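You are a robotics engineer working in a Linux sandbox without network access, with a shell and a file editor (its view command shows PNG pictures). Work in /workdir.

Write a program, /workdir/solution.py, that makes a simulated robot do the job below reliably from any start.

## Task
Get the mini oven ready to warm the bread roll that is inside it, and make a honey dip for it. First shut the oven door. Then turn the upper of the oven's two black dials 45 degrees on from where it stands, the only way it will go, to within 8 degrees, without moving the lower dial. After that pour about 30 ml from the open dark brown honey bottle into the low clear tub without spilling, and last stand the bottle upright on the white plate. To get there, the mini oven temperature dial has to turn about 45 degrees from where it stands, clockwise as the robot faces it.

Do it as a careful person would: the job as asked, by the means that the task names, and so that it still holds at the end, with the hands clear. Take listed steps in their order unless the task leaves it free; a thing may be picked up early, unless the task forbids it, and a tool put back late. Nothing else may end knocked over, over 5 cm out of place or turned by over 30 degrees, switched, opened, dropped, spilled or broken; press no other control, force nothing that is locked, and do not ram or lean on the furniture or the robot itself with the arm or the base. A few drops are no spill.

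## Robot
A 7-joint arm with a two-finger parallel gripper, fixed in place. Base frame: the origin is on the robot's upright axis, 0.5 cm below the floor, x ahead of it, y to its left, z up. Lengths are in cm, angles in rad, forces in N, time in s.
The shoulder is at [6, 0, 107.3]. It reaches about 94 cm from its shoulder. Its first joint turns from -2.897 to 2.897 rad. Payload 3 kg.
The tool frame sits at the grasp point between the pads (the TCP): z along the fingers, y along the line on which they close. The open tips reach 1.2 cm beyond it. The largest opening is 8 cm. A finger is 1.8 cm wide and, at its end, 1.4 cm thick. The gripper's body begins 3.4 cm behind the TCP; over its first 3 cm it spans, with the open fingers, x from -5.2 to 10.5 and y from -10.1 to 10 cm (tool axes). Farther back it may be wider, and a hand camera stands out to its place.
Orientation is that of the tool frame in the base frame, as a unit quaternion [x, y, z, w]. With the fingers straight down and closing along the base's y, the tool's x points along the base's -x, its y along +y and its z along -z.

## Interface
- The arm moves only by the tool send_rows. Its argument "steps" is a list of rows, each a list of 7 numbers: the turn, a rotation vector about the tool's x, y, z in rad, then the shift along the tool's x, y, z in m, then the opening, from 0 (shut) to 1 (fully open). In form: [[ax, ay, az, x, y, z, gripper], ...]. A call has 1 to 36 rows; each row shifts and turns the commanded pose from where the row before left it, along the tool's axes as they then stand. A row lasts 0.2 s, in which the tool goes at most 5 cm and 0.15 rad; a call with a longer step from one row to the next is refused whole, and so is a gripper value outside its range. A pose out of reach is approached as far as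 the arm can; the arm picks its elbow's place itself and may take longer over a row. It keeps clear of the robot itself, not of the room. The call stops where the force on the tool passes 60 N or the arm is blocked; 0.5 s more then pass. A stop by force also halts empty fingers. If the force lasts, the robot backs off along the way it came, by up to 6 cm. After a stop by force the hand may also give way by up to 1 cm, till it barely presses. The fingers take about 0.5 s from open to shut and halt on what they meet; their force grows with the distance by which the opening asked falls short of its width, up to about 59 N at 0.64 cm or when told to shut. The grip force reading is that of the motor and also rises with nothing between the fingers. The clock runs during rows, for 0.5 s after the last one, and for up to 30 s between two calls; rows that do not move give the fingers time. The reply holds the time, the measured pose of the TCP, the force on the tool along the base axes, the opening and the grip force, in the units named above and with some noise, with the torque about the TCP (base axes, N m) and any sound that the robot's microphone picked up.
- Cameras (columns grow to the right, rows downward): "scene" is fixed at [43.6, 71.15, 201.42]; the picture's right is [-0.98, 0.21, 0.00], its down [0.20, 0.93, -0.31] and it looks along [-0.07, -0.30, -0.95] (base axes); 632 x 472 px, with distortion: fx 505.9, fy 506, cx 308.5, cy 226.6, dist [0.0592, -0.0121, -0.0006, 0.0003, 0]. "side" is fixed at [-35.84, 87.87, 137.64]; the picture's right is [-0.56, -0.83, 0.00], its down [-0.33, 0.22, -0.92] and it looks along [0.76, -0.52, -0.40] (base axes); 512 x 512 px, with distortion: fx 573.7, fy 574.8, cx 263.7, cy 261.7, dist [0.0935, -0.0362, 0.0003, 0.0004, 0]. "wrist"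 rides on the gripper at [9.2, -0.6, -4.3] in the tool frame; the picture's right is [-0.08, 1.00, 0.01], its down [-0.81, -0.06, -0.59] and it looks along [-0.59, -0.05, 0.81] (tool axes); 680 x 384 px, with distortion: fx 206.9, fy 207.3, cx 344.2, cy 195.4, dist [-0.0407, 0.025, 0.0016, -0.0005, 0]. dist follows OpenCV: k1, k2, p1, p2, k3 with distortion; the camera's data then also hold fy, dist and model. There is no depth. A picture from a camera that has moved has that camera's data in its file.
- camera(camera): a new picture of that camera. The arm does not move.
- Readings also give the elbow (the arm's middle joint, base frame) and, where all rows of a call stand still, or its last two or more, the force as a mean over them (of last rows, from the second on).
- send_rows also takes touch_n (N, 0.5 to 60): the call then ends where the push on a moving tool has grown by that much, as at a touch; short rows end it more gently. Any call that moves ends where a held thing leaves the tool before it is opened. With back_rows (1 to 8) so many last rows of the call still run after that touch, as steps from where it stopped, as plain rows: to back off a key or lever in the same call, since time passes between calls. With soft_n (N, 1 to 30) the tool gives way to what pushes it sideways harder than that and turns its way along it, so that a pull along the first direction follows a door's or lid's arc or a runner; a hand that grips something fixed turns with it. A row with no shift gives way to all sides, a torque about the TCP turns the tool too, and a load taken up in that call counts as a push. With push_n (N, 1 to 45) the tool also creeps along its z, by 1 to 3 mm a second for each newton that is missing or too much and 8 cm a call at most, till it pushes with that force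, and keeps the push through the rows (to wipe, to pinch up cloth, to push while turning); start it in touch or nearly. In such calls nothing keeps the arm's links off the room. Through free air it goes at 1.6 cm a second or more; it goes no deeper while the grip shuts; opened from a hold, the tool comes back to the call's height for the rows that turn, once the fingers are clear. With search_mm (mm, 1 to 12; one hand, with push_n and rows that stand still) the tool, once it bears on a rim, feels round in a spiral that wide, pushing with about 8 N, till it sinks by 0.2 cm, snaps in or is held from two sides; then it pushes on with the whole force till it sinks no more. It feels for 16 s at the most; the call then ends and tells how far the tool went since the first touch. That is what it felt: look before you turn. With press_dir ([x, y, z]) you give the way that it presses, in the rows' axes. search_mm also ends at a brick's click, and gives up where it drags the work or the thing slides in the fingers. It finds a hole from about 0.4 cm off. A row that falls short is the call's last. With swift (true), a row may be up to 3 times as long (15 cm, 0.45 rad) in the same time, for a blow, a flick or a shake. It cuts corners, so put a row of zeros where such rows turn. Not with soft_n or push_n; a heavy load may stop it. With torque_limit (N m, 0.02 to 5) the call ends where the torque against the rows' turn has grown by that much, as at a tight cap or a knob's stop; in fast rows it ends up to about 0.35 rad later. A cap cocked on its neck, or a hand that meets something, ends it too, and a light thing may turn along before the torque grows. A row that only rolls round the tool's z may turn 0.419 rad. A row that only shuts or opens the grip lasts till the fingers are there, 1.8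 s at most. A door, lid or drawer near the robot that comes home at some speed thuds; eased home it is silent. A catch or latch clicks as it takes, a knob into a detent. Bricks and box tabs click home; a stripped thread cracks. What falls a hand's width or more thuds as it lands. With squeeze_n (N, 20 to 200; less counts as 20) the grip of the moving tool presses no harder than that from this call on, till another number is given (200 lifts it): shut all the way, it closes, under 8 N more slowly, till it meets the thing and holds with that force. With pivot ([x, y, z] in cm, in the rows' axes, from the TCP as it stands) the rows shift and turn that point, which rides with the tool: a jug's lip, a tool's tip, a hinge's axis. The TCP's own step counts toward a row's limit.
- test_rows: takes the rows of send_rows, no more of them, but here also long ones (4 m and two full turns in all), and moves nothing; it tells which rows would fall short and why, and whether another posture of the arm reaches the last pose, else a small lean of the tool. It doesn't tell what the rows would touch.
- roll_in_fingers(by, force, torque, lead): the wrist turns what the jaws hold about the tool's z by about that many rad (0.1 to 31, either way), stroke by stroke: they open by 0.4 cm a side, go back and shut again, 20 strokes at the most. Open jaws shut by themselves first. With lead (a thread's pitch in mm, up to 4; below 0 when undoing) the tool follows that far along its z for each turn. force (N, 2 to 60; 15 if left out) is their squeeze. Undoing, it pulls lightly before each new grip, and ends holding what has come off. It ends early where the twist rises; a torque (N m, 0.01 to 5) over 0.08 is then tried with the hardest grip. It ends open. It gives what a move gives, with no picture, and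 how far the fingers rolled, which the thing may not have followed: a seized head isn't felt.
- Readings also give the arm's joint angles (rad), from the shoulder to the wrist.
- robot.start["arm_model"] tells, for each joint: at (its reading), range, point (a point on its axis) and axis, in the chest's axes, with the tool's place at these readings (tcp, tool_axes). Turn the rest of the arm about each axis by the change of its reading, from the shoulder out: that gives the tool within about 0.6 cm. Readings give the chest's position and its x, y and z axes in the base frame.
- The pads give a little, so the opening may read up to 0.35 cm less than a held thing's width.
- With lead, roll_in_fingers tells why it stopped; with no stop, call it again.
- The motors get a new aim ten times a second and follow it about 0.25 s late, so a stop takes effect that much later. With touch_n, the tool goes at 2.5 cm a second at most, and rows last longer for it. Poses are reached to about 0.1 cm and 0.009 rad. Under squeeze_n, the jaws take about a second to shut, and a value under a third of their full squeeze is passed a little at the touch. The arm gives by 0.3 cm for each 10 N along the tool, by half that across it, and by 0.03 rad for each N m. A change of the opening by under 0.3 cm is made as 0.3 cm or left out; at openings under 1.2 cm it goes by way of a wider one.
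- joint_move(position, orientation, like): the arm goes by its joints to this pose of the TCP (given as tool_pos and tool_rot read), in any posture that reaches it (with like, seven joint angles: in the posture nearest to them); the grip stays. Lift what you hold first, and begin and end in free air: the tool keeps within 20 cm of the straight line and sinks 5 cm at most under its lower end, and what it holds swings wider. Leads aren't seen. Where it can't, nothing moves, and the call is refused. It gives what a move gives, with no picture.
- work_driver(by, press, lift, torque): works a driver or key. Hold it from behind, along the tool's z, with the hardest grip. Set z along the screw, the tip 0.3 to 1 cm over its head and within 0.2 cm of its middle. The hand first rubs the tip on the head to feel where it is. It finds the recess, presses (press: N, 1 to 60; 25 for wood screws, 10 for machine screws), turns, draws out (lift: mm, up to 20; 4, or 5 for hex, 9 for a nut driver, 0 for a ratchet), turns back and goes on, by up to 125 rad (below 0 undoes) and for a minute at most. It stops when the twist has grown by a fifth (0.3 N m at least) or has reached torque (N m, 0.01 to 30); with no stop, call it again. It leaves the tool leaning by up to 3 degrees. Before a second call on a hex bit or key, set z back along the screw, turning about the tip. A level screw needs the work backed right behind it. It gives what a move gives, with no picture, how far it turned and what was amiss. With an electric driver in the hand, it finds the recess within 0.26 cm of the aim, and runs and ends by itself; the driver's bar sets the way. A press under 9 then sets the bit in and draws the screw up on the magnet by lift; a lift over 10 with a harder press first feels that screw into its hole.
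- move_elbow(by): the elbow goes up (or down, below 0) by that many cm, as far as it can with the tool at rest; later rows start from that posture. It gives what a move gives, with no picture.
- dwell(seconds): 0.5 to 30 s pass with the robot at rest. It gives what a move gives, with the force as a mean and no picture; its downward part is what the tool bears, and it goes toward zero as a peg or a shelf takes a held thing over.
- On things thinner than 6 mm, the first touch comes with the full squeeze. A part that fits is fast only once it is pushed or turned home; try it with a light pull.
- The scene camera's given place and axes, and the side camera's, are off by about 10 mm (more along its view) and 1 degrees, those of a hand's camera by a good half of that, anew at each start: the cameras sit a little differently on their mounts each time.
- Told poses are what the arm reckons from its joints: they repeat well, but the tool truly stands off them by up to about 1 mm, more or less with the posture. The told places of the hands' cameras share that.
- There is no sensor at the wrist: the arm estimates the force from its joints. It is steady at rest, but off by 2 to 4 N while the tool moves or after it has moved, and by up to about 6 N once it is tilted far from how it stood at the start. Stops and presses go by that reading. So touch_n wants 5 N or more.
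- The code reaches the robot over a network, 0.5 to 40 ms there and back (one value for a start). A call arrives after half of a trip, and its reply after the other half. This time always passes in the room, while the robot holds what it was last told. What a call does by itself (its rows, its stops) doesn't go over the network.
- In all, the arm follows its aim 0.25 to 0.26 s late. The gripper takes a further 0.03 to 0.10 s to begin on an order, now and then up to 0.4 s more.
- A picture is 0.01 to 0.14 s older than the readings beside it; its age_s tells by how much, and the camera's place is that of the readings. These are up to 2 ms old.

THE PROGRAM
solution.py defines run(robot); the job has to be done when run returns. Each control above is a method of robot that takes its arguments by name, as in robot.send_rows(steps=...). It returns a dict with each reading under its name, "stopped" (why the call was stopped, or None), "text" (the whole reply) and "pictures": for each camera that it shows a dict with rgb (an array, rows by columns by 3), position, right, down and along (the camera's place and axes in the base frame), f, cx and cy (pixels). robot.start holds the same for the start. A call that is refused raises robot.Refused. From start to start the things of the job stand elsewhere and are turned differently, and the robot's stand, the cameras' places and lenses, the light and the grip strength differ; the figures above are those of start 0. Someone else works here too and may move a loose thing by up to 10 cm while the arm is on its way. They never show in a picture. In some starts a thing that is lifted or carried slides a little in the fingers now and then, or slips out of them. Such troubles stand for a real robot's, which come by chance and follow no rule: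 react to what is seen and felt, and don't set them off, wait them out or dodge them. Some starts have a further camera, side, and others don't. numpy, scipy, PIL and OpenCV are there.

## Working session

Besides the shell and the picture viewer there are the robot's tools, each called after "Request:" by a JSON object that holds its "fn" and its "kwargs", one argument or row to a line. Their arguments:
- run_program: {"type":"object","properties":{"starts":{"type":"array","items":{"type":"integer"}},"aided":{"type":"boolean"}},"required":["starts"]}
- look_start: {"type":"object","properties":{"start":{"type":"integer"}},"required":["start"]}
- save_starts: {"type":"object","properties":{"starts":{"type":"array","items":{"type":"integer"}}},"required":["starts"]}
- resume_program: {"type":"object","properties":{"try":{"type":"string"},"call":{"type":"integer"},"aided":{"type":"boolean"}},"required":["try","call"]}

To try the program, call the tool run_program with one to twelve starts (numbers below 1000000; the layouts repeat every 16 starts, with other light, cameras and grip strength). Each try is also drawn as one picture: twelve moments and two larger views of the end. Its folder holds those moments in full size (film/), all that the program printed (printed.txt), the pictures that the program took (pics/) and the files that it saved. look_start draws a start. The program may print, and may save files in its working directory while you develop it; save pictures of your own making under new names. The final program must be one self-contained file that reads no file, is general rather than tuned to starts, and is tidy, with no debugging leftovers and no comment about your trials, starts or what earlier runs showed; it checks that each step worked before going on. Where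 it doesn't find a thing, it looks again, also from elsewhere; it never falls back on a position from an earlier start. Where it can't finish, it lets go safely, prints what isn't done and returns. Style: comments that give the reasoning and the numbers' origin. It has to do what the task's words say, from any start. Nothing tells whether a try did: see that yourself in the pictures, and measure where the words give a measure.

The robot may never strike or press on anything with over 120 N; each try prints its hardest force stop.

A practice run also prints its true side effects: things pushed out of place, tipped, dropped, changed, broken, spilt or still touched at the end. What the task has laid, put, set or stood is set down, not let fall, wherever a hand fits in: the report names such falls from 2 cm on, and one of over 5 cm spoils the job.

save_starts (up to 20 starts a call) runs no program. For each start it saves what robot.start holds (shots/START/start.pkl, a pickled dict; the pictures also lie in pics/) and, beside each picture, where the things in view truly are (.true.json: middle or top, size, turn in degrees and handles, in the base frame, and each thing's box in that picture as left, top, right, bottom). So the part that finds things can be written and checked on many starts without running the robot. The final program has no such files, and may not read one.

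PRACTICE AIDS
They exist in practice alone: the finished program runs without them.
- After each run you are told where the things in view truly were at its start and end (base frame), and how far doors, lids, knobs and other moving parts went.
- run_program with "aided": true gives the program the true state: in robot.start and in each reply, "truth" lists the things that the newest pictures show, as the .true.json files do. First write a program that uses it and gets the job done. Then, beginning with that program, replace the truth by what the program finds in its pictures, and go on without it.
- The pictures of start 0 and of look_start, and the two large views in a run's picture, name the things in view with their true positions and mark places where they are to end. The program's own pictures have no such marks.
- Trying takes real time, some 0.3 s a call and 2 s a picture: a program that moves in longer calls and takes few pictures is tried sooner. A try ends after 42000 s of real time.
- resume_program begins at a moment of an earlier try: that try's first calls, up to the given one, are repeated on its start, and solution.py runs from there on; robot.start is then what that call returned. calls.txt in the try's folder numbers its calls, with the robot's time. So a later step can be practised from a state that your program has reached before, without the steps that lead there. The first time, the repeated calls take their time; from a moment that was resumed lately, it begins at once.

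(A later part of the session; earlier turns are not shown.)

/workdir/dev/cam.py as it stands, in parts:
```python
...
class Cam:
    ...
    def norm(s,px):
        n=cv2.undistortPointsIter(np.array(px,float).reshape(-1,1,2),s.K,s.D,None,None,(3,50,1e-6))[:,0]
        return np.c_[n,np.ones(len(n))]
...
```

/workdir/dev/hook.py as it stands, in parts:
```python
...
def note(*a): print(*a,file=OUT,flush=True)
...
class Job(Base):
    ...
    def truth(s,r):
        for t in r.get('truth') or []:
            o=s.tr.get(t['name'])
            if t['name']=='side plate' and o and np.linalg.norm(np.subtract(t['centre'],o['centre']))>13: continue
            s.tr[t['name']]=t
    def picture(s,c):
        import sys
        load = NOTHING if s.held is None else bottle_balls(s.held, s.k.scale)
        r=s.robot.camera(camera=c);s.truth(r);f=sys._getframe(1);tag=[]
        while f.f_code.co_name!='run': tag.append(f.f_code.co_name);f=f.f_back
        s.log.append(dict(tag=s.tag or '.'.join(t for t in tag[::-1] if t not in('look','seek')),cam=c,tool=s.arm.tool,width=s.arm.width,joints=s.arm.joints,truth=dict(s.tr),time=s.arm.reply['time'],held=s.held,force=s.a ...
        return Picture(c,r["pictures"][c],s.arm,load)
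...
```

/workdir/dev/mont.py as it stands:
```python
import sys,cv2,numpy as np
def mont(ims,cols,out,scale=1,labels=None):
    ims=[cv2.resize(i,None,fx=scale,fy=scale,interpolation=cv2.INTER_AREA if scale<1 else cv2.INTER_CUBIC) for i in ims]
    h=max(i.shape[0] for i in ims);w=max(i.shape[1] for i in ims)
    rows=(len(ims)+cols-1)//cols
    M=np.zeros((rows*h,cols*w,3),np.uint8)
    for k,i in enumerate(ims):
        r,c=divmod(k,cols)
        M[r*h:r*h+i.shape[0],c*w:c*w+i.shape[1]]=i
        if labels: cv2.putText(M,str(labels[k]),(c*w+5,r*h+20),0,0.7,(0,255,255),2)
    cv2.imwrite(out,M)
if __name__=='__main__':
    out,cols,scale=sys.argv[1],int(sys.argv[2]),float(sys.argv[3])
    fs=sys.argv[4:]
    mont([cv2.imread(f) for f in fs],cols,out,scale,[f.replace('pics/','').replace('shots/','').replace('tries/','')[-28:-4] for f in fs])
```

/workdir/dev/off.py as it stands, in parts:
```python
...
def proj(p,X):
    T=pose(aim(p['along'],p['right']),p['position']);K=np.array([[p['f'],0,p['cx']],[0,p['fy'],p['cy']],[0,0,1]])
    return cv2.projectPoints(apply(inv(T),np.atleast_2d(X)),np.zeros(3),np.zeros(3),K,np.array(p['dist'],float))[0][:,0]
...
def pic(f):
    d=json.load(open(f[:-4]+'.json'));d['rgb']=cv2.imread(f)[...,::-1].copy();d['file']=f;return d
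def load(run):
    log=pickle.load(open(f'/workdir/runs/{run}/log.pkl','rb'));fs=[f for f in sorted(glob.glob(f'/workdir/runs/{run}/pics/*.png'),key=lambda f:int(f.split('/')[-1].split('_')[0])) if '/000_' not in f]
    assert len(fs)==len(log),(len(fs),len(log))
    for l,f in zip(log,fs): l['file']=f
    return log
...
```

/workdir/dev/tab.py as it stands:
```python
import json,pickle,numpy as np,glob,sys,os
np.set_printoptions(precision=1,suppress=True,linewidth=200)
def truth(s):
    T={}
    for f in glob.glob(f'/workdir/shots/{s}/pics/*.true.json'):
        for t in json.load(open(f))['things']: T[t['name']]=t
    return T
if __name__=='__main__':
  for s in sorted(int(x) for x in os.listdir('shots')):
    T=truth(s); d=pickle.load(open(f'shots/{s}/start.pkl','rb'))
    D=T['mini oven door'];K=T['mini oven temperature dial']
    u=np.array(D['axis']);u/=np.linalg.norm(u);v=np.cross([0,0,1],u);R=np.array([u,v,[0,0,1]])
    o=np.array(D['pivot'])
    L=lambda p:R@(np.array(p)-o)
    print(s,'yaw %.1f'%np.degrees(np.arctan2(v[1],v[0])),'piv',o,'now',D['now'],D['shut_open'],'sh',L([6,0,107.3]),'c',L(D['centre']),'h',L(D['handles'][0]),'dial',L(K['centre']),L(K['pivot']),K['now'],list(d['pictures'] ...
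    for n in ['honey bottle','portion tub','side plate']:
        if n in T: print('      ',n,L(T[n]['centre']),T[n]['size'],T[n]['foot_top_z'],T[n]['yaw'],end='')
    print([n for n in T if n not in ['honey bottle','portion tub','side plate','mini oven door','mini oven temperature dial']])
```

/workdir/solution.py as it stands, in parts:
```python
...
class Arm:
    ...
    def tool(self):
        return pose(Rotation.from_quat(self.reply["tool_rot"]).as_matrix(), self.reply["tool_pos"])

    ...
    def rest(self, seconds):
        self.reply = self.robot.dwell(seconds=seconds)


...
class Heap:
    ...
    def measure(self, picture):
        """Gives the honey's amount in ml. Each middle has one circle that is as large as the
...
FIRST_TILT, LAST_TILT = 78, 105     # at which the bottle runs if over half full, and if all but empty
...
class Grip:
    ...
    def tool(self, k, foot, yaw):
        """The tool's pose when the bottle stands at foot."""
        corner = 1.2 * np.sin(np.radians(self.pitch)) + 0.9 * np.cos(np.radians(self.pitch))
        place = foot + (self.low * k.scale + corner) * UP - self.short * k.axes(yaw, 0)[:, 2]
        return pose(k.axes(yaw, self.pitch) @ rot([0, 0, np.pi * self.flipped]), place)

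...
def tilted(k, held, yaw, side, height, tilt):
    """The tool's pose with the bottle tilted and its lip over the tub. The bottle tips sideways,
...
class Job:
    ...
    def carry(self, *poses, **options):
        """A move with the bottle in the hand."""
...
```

```bash
cd /workdir; cat dev/cal2.py | sed -n 1,80p; cat dev/lev4.py; cat dev/lev3.py
```

```text
import time
def low_stage(k,camera,yaws):
    ways=[]
    for yaw,dip,roll,dist in itertools.product(yaws,(1,5,10),(-90,-135,90,135,180),(15,18,22)):
        z=k.axes(yaw,dip)[:,2];C=pose(aim(z,np.cross(z,UP))@rot([0,0,np.radians(roll)]),k.tub+0.8*UP-dist*z)
        T=C@inv(camera);ways.append(Way([shifted(T,14*UP),T,shifted(T,14*UP)],0.25*dip+0.15*dist+0.03*abs(yaw-yaws[0]),(yaw,dip,roll,dist)))
    return ways,[Leg()]*3
def meas(h,p):
    r=_meas(h,p);J.log[-1]['k']=dict(vars(h.k));t=np.degrees(np.arccos((J.arm.tool@J.held)[2,2]));J.log[-1]['tag']='dose %.1f %.1f'%(t,h.ml);return r
Heap.measure=meas
def dose(self, way, heap):
    def tip(angle):
        self.carry(tilted(self.k, self.held, *way.detail, angle));return np.degrees(np.arccos((self.arm.tool@self.held)[2,2]))
    if self.phase:
        self.tilt+=2.5
        tip(self.tilt-14);self.arm.rest(0.5);t=tip(self.tilt);F=[self.arm.reply['force'][2]];M=[]
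        for i in range(11):
            self.arm.rest(0.5);F.append(self.arm.reply['force'][2]);M.append(self.arm.reply['mean force'][2])
            if i in(0,1,2,4,10): self.tag='long%d'%self.phase;self.picture('scene');self.tag=''
        note('long',self.phase,'%.1f'%t,F,M);tip(self.tilt-10);self.poured=30;return
    target=(14,18,20,22,24,26)[int(self.robot.start['pictures']['scene']['f']*10)%6]
    tilt=FIRST_TILT+3
    while heap.ml<target-2.5 and tilt<98:
        t=tip(tilt);seen=[heap.ml];t0=self.arm.reply['time'];self.tilt=tilt
        if heap.ml<0.05:
            self.arm.rest(0.5);seen*=4
        while heap.ml+2<target and (len(seen)<7 or heap.ml>seen[-4]+0.5):
            time.sleep(0.2);heap.measure(self.picture('scene'));seen.append(heap.ml)
        tip(tilt-10);after=[];t1=self.arm.reply['time']
        if heap.ml>4:
            for w in (0,.3,1.0):
                time.sleep(w);heap.measure(self.picture('scene'));after.append(heap.ml)
        note('nod',target,'%.1f %.1f T%.1f'%(tilt,t,t1-t0),np.round(seen,1),np.round(after,1))
        tilt+=np.clip((target-heap.ml)/10,0.5,1.5)
    self.poured=30
Job.dose=dose
def base_run(robot):
    s=Job(robot);s.survey();s.shut_door()
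    for s.phase in range(3):
        s.poured=None;s.pour_honey();s.parked=s.k.bottle
        s.face(s.k.tub,22,-10,75);s.tag='top%d'%s.phase;s.picture('wrist');s.picture('scene');s.tag='low%d'%s.phase
        for yaws in ((0,15,-15,30,-30),(-55,-70,-40),(55,70,40))[:1 if s.phase else 3]:
            try: w=s.approach([[low_stage(s.k,s.camera,yaws)]],'tub')
            except Trouble: continue
            s.arm.move(w.poses[1],step=2);s.picture('wrist');s.arm.move(w.poses[2])
        s.tag='';pickle.dump(s.log,open('log.pkl','wb'))
# lev4.py runs.. : depth of the red band at the near wall in level views
__name__='x';exec(open('/workdir/dev/lev3.py').read())
for run in sys.argv[1:]:
    out=[]
    for l in load(run):
      if l['tag'].startswith('low'):
        im,k,D,e,gx,gz,d=rect(l,60,4.6);im=im.astype(float)+3;red=(im[...,2]-im[...,1])/(im[...,2]+im[...,1]);hs=[]
        for x0 in np.arange(-2.5,2.6,.5):
            pr=red[:,np.abs(gx-x0)<.25].mean(1);pr-=np.median(pr[-20:])*.5+np.median(pr[:10])*.5;m=np.flatnonzero(pr>0.42*np.median(pr[pr>pr.max()/2]));z=gz[m[[0,-1]]]
            r=(3.72+.165*np.clip(z,0,9))*k.scale;h=e+(z-e)*(D-np.sqrt(r*r-(x0*.8)**2))/D;hs.append(h)
        t,b=np.median(hs,0);h=t-b;out.append('%s: %.2f(%.2f) %.0fml'%(l['tag'][3:],h,b,np.pi*(3.72*k.scale+.0825*h)**2*h))
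    print(run[9:],'s%.3f'%k.scale,' | '.join(out))
# lev3.py tagregex runs.. : level views, rectified on plane through the tub's axis (60 px/cm); ticks at 0,.5,1.. on side walls (green) and near wall (blue)
exec(open('/workdir/dev/off.py').read())
import re
def side_outline(k,p):
    o=p.eye(k);d=unit(level(o-k.tub));D=np.linalg.norm(level(o-k.tub));n=np.cross(UP,d);out=[]
    for s in(1,-1): out.append(lines([k.tub+h*k.scale*UP+r*k.scale*(r/D*d+s*np.sqrt(1-(r/D)**2)*n) for h,r in((0,3.8),(5.8,4.76))],EDGE,12))
    R=ring(k.tub+6.0*k.scale*UP,np.eye(3),4.9*k.scale,EDGE,60);R[(R[:,:3]-k.tub)@d<1,6]=HIDDEN
    F=ring(k.tub,np.eye(3),3.8*k.scale,EDGE,40);F[(F[:,:3]-k.tub)@d<1,6]=HIDDEN
    return np.vstack(out+[R,F])
def rect(l,S=40,H=3.2):
    k=Kitchen(**l['k']);p=Pic(l);k.bottle=None
    fit(k,dict(tub=(.4,.4,.3)),[side_outline],[p],(5,4,3,2))
    o=p.eye(k);d=unit(level(o-k.tub));n=np.cross(UP,d);D=np.linalg.norm(level(o-k.tub))
    gx=np.arange(-4.6*S,4.6*S)/S;gz=H-np.arange((H+.9)*S)/S
    im=cv2.remap(pic(l['file'])['rgb'][...,::-1].copy(),p.project(k,k.tub+gx[None,:,None]*n+gz[:,None,None]*UP)[0].astype(np.float32),None,cv2.INTER_CUBIC)
    return im,k,D,o[2]-k.tub[2],gx,gz,d
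if __name__=='__main__':
  ims=[];names=[];S=40;H=3.2 if '2' in sys.argv[1] else 2.0
  for run in sys.argv[2:]:
    for l in load(run):
      if re.match(sys.argv[1],l['tag']):
        im,k,D,e,gx,gz,d=rect(l,S,H)
        for h in np.arange(0,H-.4,.5):
            r=(3.72+.165*h)*k.scale;w=8 if h%1==0 else 4
            for x,z,c in((-r-.3,h,(0,200,0)),(r+.3,h,(0,200,0)),(0,e+(h-e)*D/(D-r),(255,200,0))):
                x,y=int((x+4.6)*S),int((H-z)*S);cv2.line(im,(x-w,y),(x+w,y),c)
        ims.append(im);names.append('%s %s e%.1f'%(run[9:],l['tag'][3:],e))
  mont(ims,4,'viz/b.png',1,names)
```

```bash
cd /workdir && python3 - <<'E'
import glob,re,numpy as np
np.set_printoptions(precision=2,suppress=True,linewidth=200)
for r in sorted(glob.glob('runs/020_*')):
    for l in open(r+'/dev.txt'):
        if l.startswith('long'):
            F,M=[np.array(eval(x)) for x in re.findall(r'\[.*?\]',l)];print(r[14:],l.split()[1:3],M-M[0])
E
for r in runs/020_*; do echo ${r#runs/020_}; grep '^nod' $r/dev.txt | grep -v '\[\]$' | cut -c5-150; done
```

```text
0 ['1', '89.3'] [0.   0.11 0.23 0.31 0.31 0.32 0.31 0.29 0.29 0.31 0.32]
0 ['2', '92.2'] [0.   0.23 0.38 0.41 0.4  0.44 0.44 0.43 0.42 0.41 0.37]
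1 ['1', '96.2'] [0.   0.11 0.25 0.31 0.32 0.33 0.33 0.34 0.35 0.34 0.35]
1 ['2', '98.6'] [0.   0.12 0.24 0.28 0.28 0.27 0.29 0.28 0.28 0.25 0.24]
212 ['1', '92.5'] [0.   0.12 0.25 0.33 0.31 0.31 0.3  0.29 0.29 0.3  0.3 ]
212 ['2', '95.1'] [0.   0.13 0.27 0.31 0.31 0.3  0.3  0.31 0.32 0.32 0.32]
213 ['1', '95.3'] [0.   0.14 0.28 0.34 0.35 0.35 0.35 0.33 0.33 0.33 0.32]
213 ['2', '98.0'] [0.   0.14 0.28 0.3  0.32 0.32 0.33 0.34 0.33 0.33 0.35]
216 ['1', '91.0'] [0.   0.32 0.45 0.47 0.49 0.49 0.51 0.56 0.57 0.58 0.58]
216 ['2', '93.5'] [0.   0.14 0.26 0.29 0.28 0.25 0.25 0.24 0.21 0.19 0.16]
217 ['1', '93.1'] [0.   0.15 0.27 0.29 0.29 0.28 0.3  0.3  0.31 0.31 0.32]
217 ['2', '95.3'] [0.   0.16 0.33 0.4  0.39 0.39 0.39 0.37 0.37 0.38 0.37]
218 ['1', '94.2'] [0.   0.11 0.26 0.33 0.36 0.36 0.35 0.35 0.36 0.36 0.37]
218 ['2', '96.5'] [0.   0.13 0.27 0.39 0.45 0.45 0.46 0.47 0.49 0.49 0.48]
220 ['1', '97.9'] [0.   0.21 0.38 0.37 0.36 0.35 0.37 0.39 0.39 0.4  0.39]
220 ['2', '100.0'] [0.   0.23 0.41 0.5  0.5  0.48 0.51 0.51 0.53 0.56 0.58]
222 ['1', '92.9'] [0.   0.11 0.23 0.26 0.26 0.24 0.23 0.22 0.24 0.25 0.25]
222 ['2', '95.5'] [0.   0.15 0.31 0.36 0.36 0.36 0.38 0.37 0.37 0.37 0.38]
223 ['1', '92.0'] [0.   0.05 0.19 0.28 0.25 0.25 0.27 0.28 0.28 0.31 0.29]
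223 ['2', '95.4'] [0.   0.18 0.34 0.36 0.4  0.38 0.43 0.45 0.46 0.45 0.46]
start0
18 87.0 86.7 T4.9 [ 0.6  1.   1.1  1.2  1.5  3.   4.4  5.9  7.3  8.7 10.3 12.1 13.2 13.9 13.9 13.9 13.9] [13.9 13.9 16.3]
start1
26 93.0 92.7 T4.7 [ 1.2  1.2  1.2  1.2  1.5  2.2  4.1  6.4  8.6 10.4 12.5 14.1 15.3 15.4 15.4 15.4] [15.6 15.2 17.9]
26 93.8 93.3 T3.0 [17.9 17.8 17.7 17.7 18.3 19.1 20.3 20.2 25.7] [31.3 31.5 31.4]
start212
26 88.5 88.4 T3.4 [0.2 1.9 1.9 2.  2.3 3.5 4.6 5.2 5.2 5.2 5.3] [5.2 5.3 8.2]
26 90.0 90.1 T4.8 [ 8.2  8.2  8.3  8.8 10.1 11.5 13.2 14.6 16.5 18.1 19.8 21.5 22.8 23.8 23.9 23.6 23.8] [23.5 23.2 25.6]
start213
20 93.0 92.6 T3.9 [ 1.3  2.8  2.8  2.9  2.9  5.5  8.3 11.3 13.6 15.5 17.1 18.7] [20.3 20.4 23.1]
start216
24 87.0 86.3 T3.2 [2.7 2.7 2.7 2.7 4.4 5.5 6.5 6.5 6.5 5.9] [6.  6.  8.8]
24 88.5 88.3 T4.1 [ 8.8  9.5  9.5  9.5 10.8 12.2 14.1 15.3 16.7 17.8 18.9 20.  21.4 22.2] [26.5 27.9 28.7]
start217
22 90.0 89.6 T4.5 [ 1.9  4.   4.   4.1  5.1  6.4  7.6  9.1 10.5 12.7 14.2 14.5 14.5 14.3] [14.1 15.9 17.7]
22 90.5 90.1 T2.6 [17.7 17.8 17.7 18.1 18.8 19.9 20.4] [20.6 20.4 22.4]
start218
20 91.5 91.4 T4.8 [ 2.2  2.4  2.5  2.5  3.9  5.5  7.2  8.4 10.3 11.8 13.2 14.2 15.5 15.9 15.8 15.9] [15.7 15.9 18.4]
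start220
26 91.5 91.2 T4.0 [0.6 1.5 1.5 1.4 1.4 3.5 4.7 5.6 6.3 6.3 6.3 6.3] [6.2 6.2 8.7]
26 93.0 92.5 T3.4 [ 8.7  8.8  8.7  8.8  9.3 10.  10.6 10.6 10.6 10.7] [10.9 11.  12. ]
26 94.4 94.0 T3.5 [12.  11.7 11.8 11.7 12.  13.  14.1 14.1 14.1 14.1] [14.4 14.4 17.1]
26 95.3 95.0 T3.4 [17.1 16.7 16.7 16.7 17.4 18.4 19.8 21.1 22.6 24.1] [26.8 26.8 29.5]
start222
24 88.5 88.3 T3.1 [0.7 0.9 1.1 1.  2.2 3.2 4.  4.4 4.4 4.4] [4.5 4.5 7.3]
24 90.0 89.8 T4.6 [ 7.3  7.5  7.4  7.5  7.6  7.5  8.8 10.8 12.6 14.2 15.4 16.8 17.9 18.  18.  18.1] [18.2 18.  18. ]
24 90.6 90.2 T2.8 [18.  18.1 17.9 18.1 18.2 18.4 20.6 21.9 23.6] [28.3 29.1 30.4]
start223
18 90.0 89.9 T3.9 [ 1.3  3.2  3.2  3.4  4.6  5.8  7.1  8.9 10.7 13.  14.9 16.4] [16.3 16.2 19.8]
```

```bash
cd /workdir && python3 dev/lev4.py $(ls runs | grep -E '^(020|021)_' | grep -v -E '226|227') 2>&1 | tail -20; python3 dev/lev3.py 'low' 020_start212 020_start213 020_start217 020_start218 020_start222
```

```text
0 s1.030 0: 0.55(0.10) 26ml | 0: 0.45(0.14) 21ml | 0: 0.59(0.19) 28ml | 1: 1.02(0.15) 49ml | 2: 1.37(0.13) 67ml
1 s1.005 0: 0.56(0.11) 25ml | 0: 0.47(0.13) 21ml | 0: 0.43(-0.03) 19ml | 1: 1.09(0.11) 50ml | 2: 1.48(0.12) 69ml
212 s1.007 0: 0.64(0.14) 29ml | 0: 0.87(0.14) 40ml | 0: 0.71(0.08) 32ml | 1: 1.08(0.13) 50ml | 2: 1.65(0.12) 78ml
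213 s0.981 0: 0.48(0.11) 20ml | 0: 2.19(0.13) 101ml | 0: 0.46(0.15) 20ml | 1: 1.07(0.12) 47ml | 2: 1.55(0.10) 69ml
216 s0.984 0: 0.88(0.15) 38ml | 0: 0.85(0.12) 37ml | 0: 0.91(0.12) 40ml | 1: 1.17(0.17) 52ml | 2: 1.66(0.22) 75ml
217 s1.003 0: 0.65(0.12) 29ml | 0: 0.72(0.09) 33ml | 0: 0.56(0.15) 25ml | 1: 1.07(0.13) 49ml | 2: 1.56(0.12) 73ml
218 s0.989 0: 0.46(0.09) 20ml | 0: 0.42(0.12) 18ml | 0: 0.39(0.19) 17ml | 1: 0.96(0.12) 43ml | 2: 1.64(0.16) 75ml
220 s1.003 0: 0.94(0.17) 43ml | 0: 0.75(0.25) 34ml | 0: 0.91(0.19) 41ml | 1: 1.39(0.08) 65ml | 2: 1.98(0.13) 94ml
222 s0.984 0: 0.98(0.12) 43ml | 0: 0.83(0.16) 36ml | 0: 0.88(0.18) 39ml | 1: 1.28(0.11) 57ml | 2: 1.85(0.09) 84ml
223 s0.986 0: 0.74(0.10) 32ml | 0: 2.32(0.05) 108ml | 1: 1.31(0.14) 59ml | 2: 1.37(0.10) 62ml
220 s1.004 0: 0.83(0.20) 38ml | 0: 0.80(0.24) 36ml | 0: 0.74(0.19) 34ml
224 s1.030 0: 0.84(0.14) 40ml | 0: 0.68(0.15) 32ml | 0: 0.76(0.16) 36ml
225 s1.011 0: 0.68(0.13) 31ml | 0: 0.81(2.59) 37ml | 0: 0.48(0.14) 22ml
230 s0.975 0: 0.93(0.16) 40ml | 0: 0.73(0.08) 31ml | 0: 0.90(0.11) 39ml
231 s1.032 0: 0.84(0.19) 40ml | 0: 0.85(0.14) 41ml
235 s0.976 0: 0.74(0.10) 32ml | 0: 0.71(0.10) 30ml | 0: 0.44(0.36) 19ml
237 s1.024 0: 0.91(0.15) 43ml | 0: 0.81(0.15) 38ml | 0: 0.83(0.17) 39ml
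99 s1.007 0: 0.85(0.48) 39ml | 0: 0.77(0.16) 35ml | 0: 0.62(0.50) 28ml
```

View /workdir/viz/b.png

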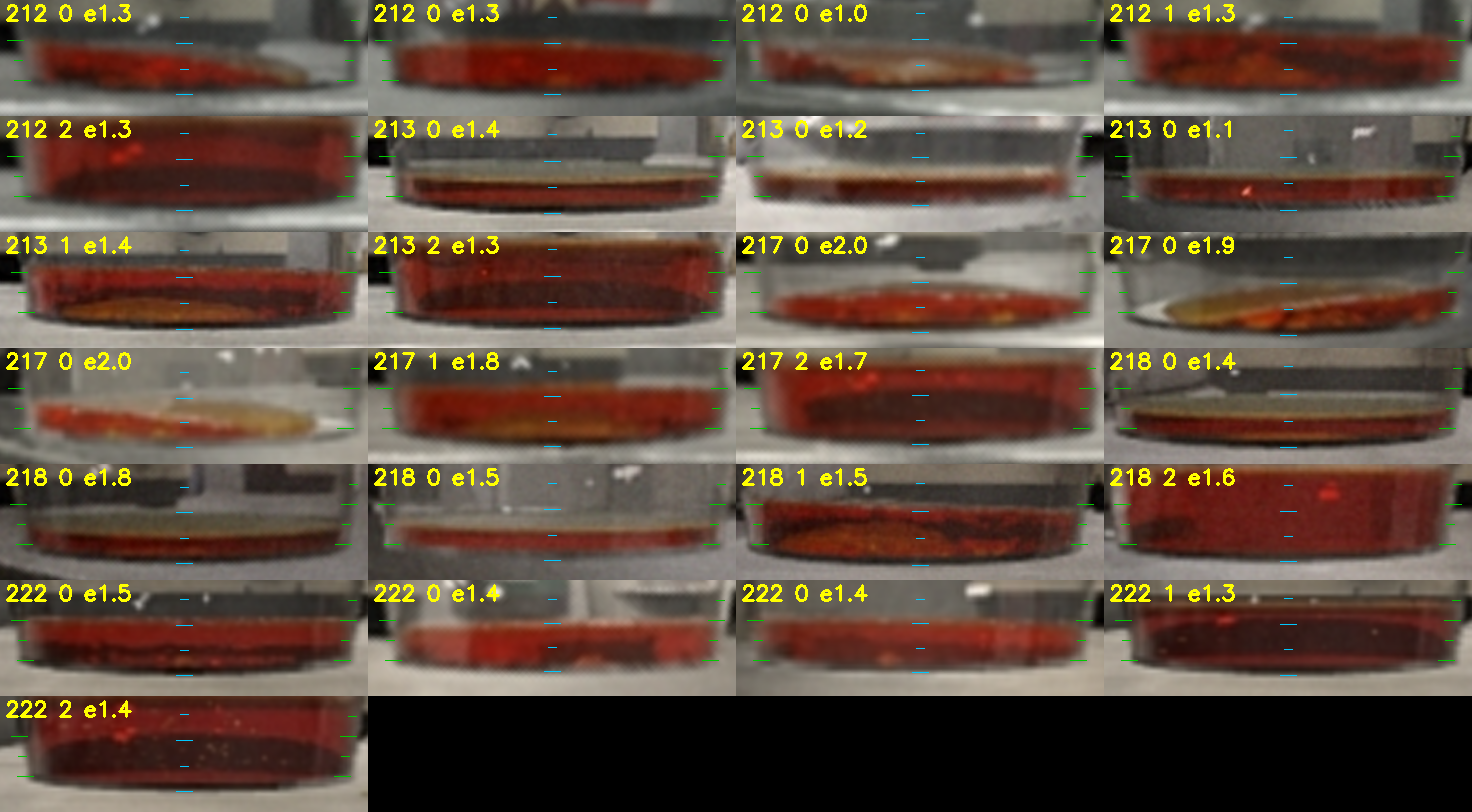

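```bash
cd /workdir; python3 - <<'E'
exec(open('/workdir/dev/off.py').read())
ims=[];names=[]
for run in sorted(os.listdir('runs')):
    if run[:3] not in('022','027') or run=='022_start312': continue
    n=int(run[9:]);c=np.array(tab.truth(n)['portion tub']['centre'])
    fs=sorted(glob.glob(f'runs/{run}/pics/*_wrist.png'));p=pic(fs[-1]);x,y=proj(p,c)[0].astype(int);r=int(7*p['f']/np.linalg.norm(c-p['position']))
    im=cv2.copyMakeBorder(p['rgb'][...,::-1],200,200,200,200,0)[y+200-r:y+200+r,x+200-r:x+200+r]
    ims.append(cv2.resize(im,(170,170),interpolation=cv2.INTER_CUBIC));names.append(str(n))
mont(ims,8,'viz/a.png',1,names)
E
```

```text
(no output)
```

View /workdir/viz/a.png

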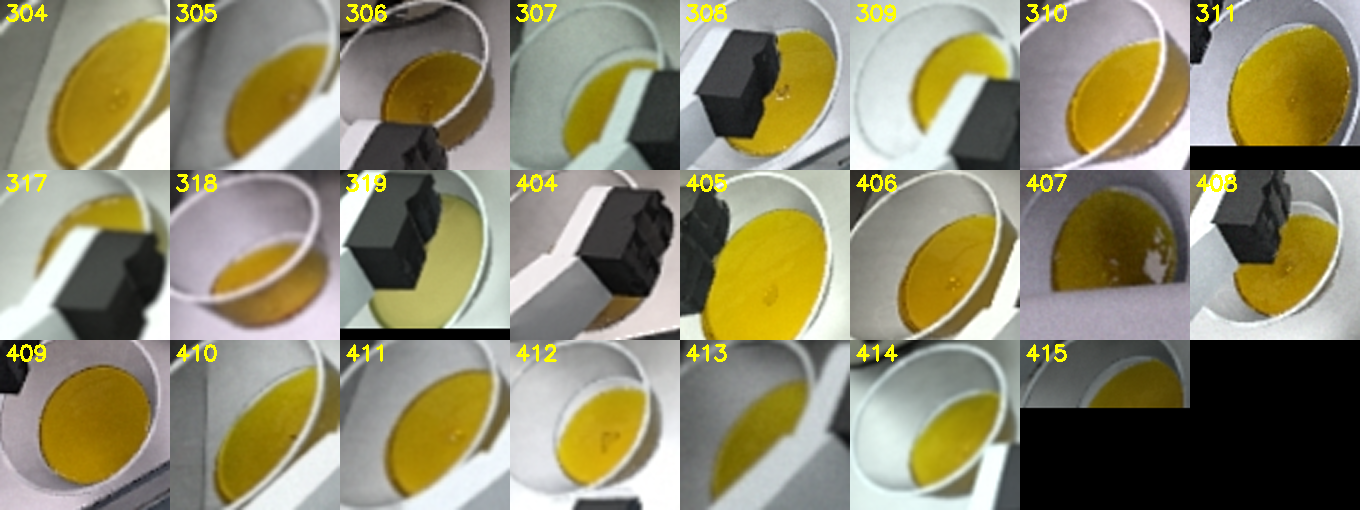

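```bash
cd /workdir && cat > dev/cal3.py <<'E'

def dose(self, way, heap):
    hold=(0,0.4,0.8)[int(self.robot.start['pictures']['scene']['f']*10)%3]
    tilt, self.poured = FIRST_TILT+2, 0.0;out=[]
    while self.poured < 27.5 and tilt < LAST_TILT:
        self.carry(tilted(self.k, self.held, *way.detail, tilt));t=np.degrees(np.arccos((self.arm.tool@self.held)[2,2]))
        time.sleep(hold)
        self.carry(tilted(self.k, self.held, *way.detail, tilt - 10))
        a=heap.measure(self.picture("scene"))
        self.arm.rest(1.5)
        self.poured = heap.measure(self.picture("scene"))
        note('nod',hold,'%.1f %.1f: %.1f %.1f'%(tilt,t,a,heap.ml))
        if heap.ml: out.append('%.1f:%.1f'%(t,heap.ml))
        tilt += 1.5 if self.poured==0 else 1 if self.poured<4 else 0.6
    print('hold',hold,*out)
Job.dose=dose
E
cat src/*.py dev/hook.py dev/ends2.py dev/cal3.py > solution.py
python3 - <<'E'
import pickle
print([(n,int(pickle.load(open(f'/workdir/shots/{n}/start.pkl','rb'))['pictures']['scene']['f']*10)%3) for n in [*range(404,416),319,318,317]])
E
```

```text
[(404, 1), (405, 0), (406, 2), (407, 0), (408, 0), (409, 2), (410, 0), (411, 0), (412, 2), (413, 1), (414, 0), (415, 1), (319, 2), (318, 2), (317, 2)]
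```

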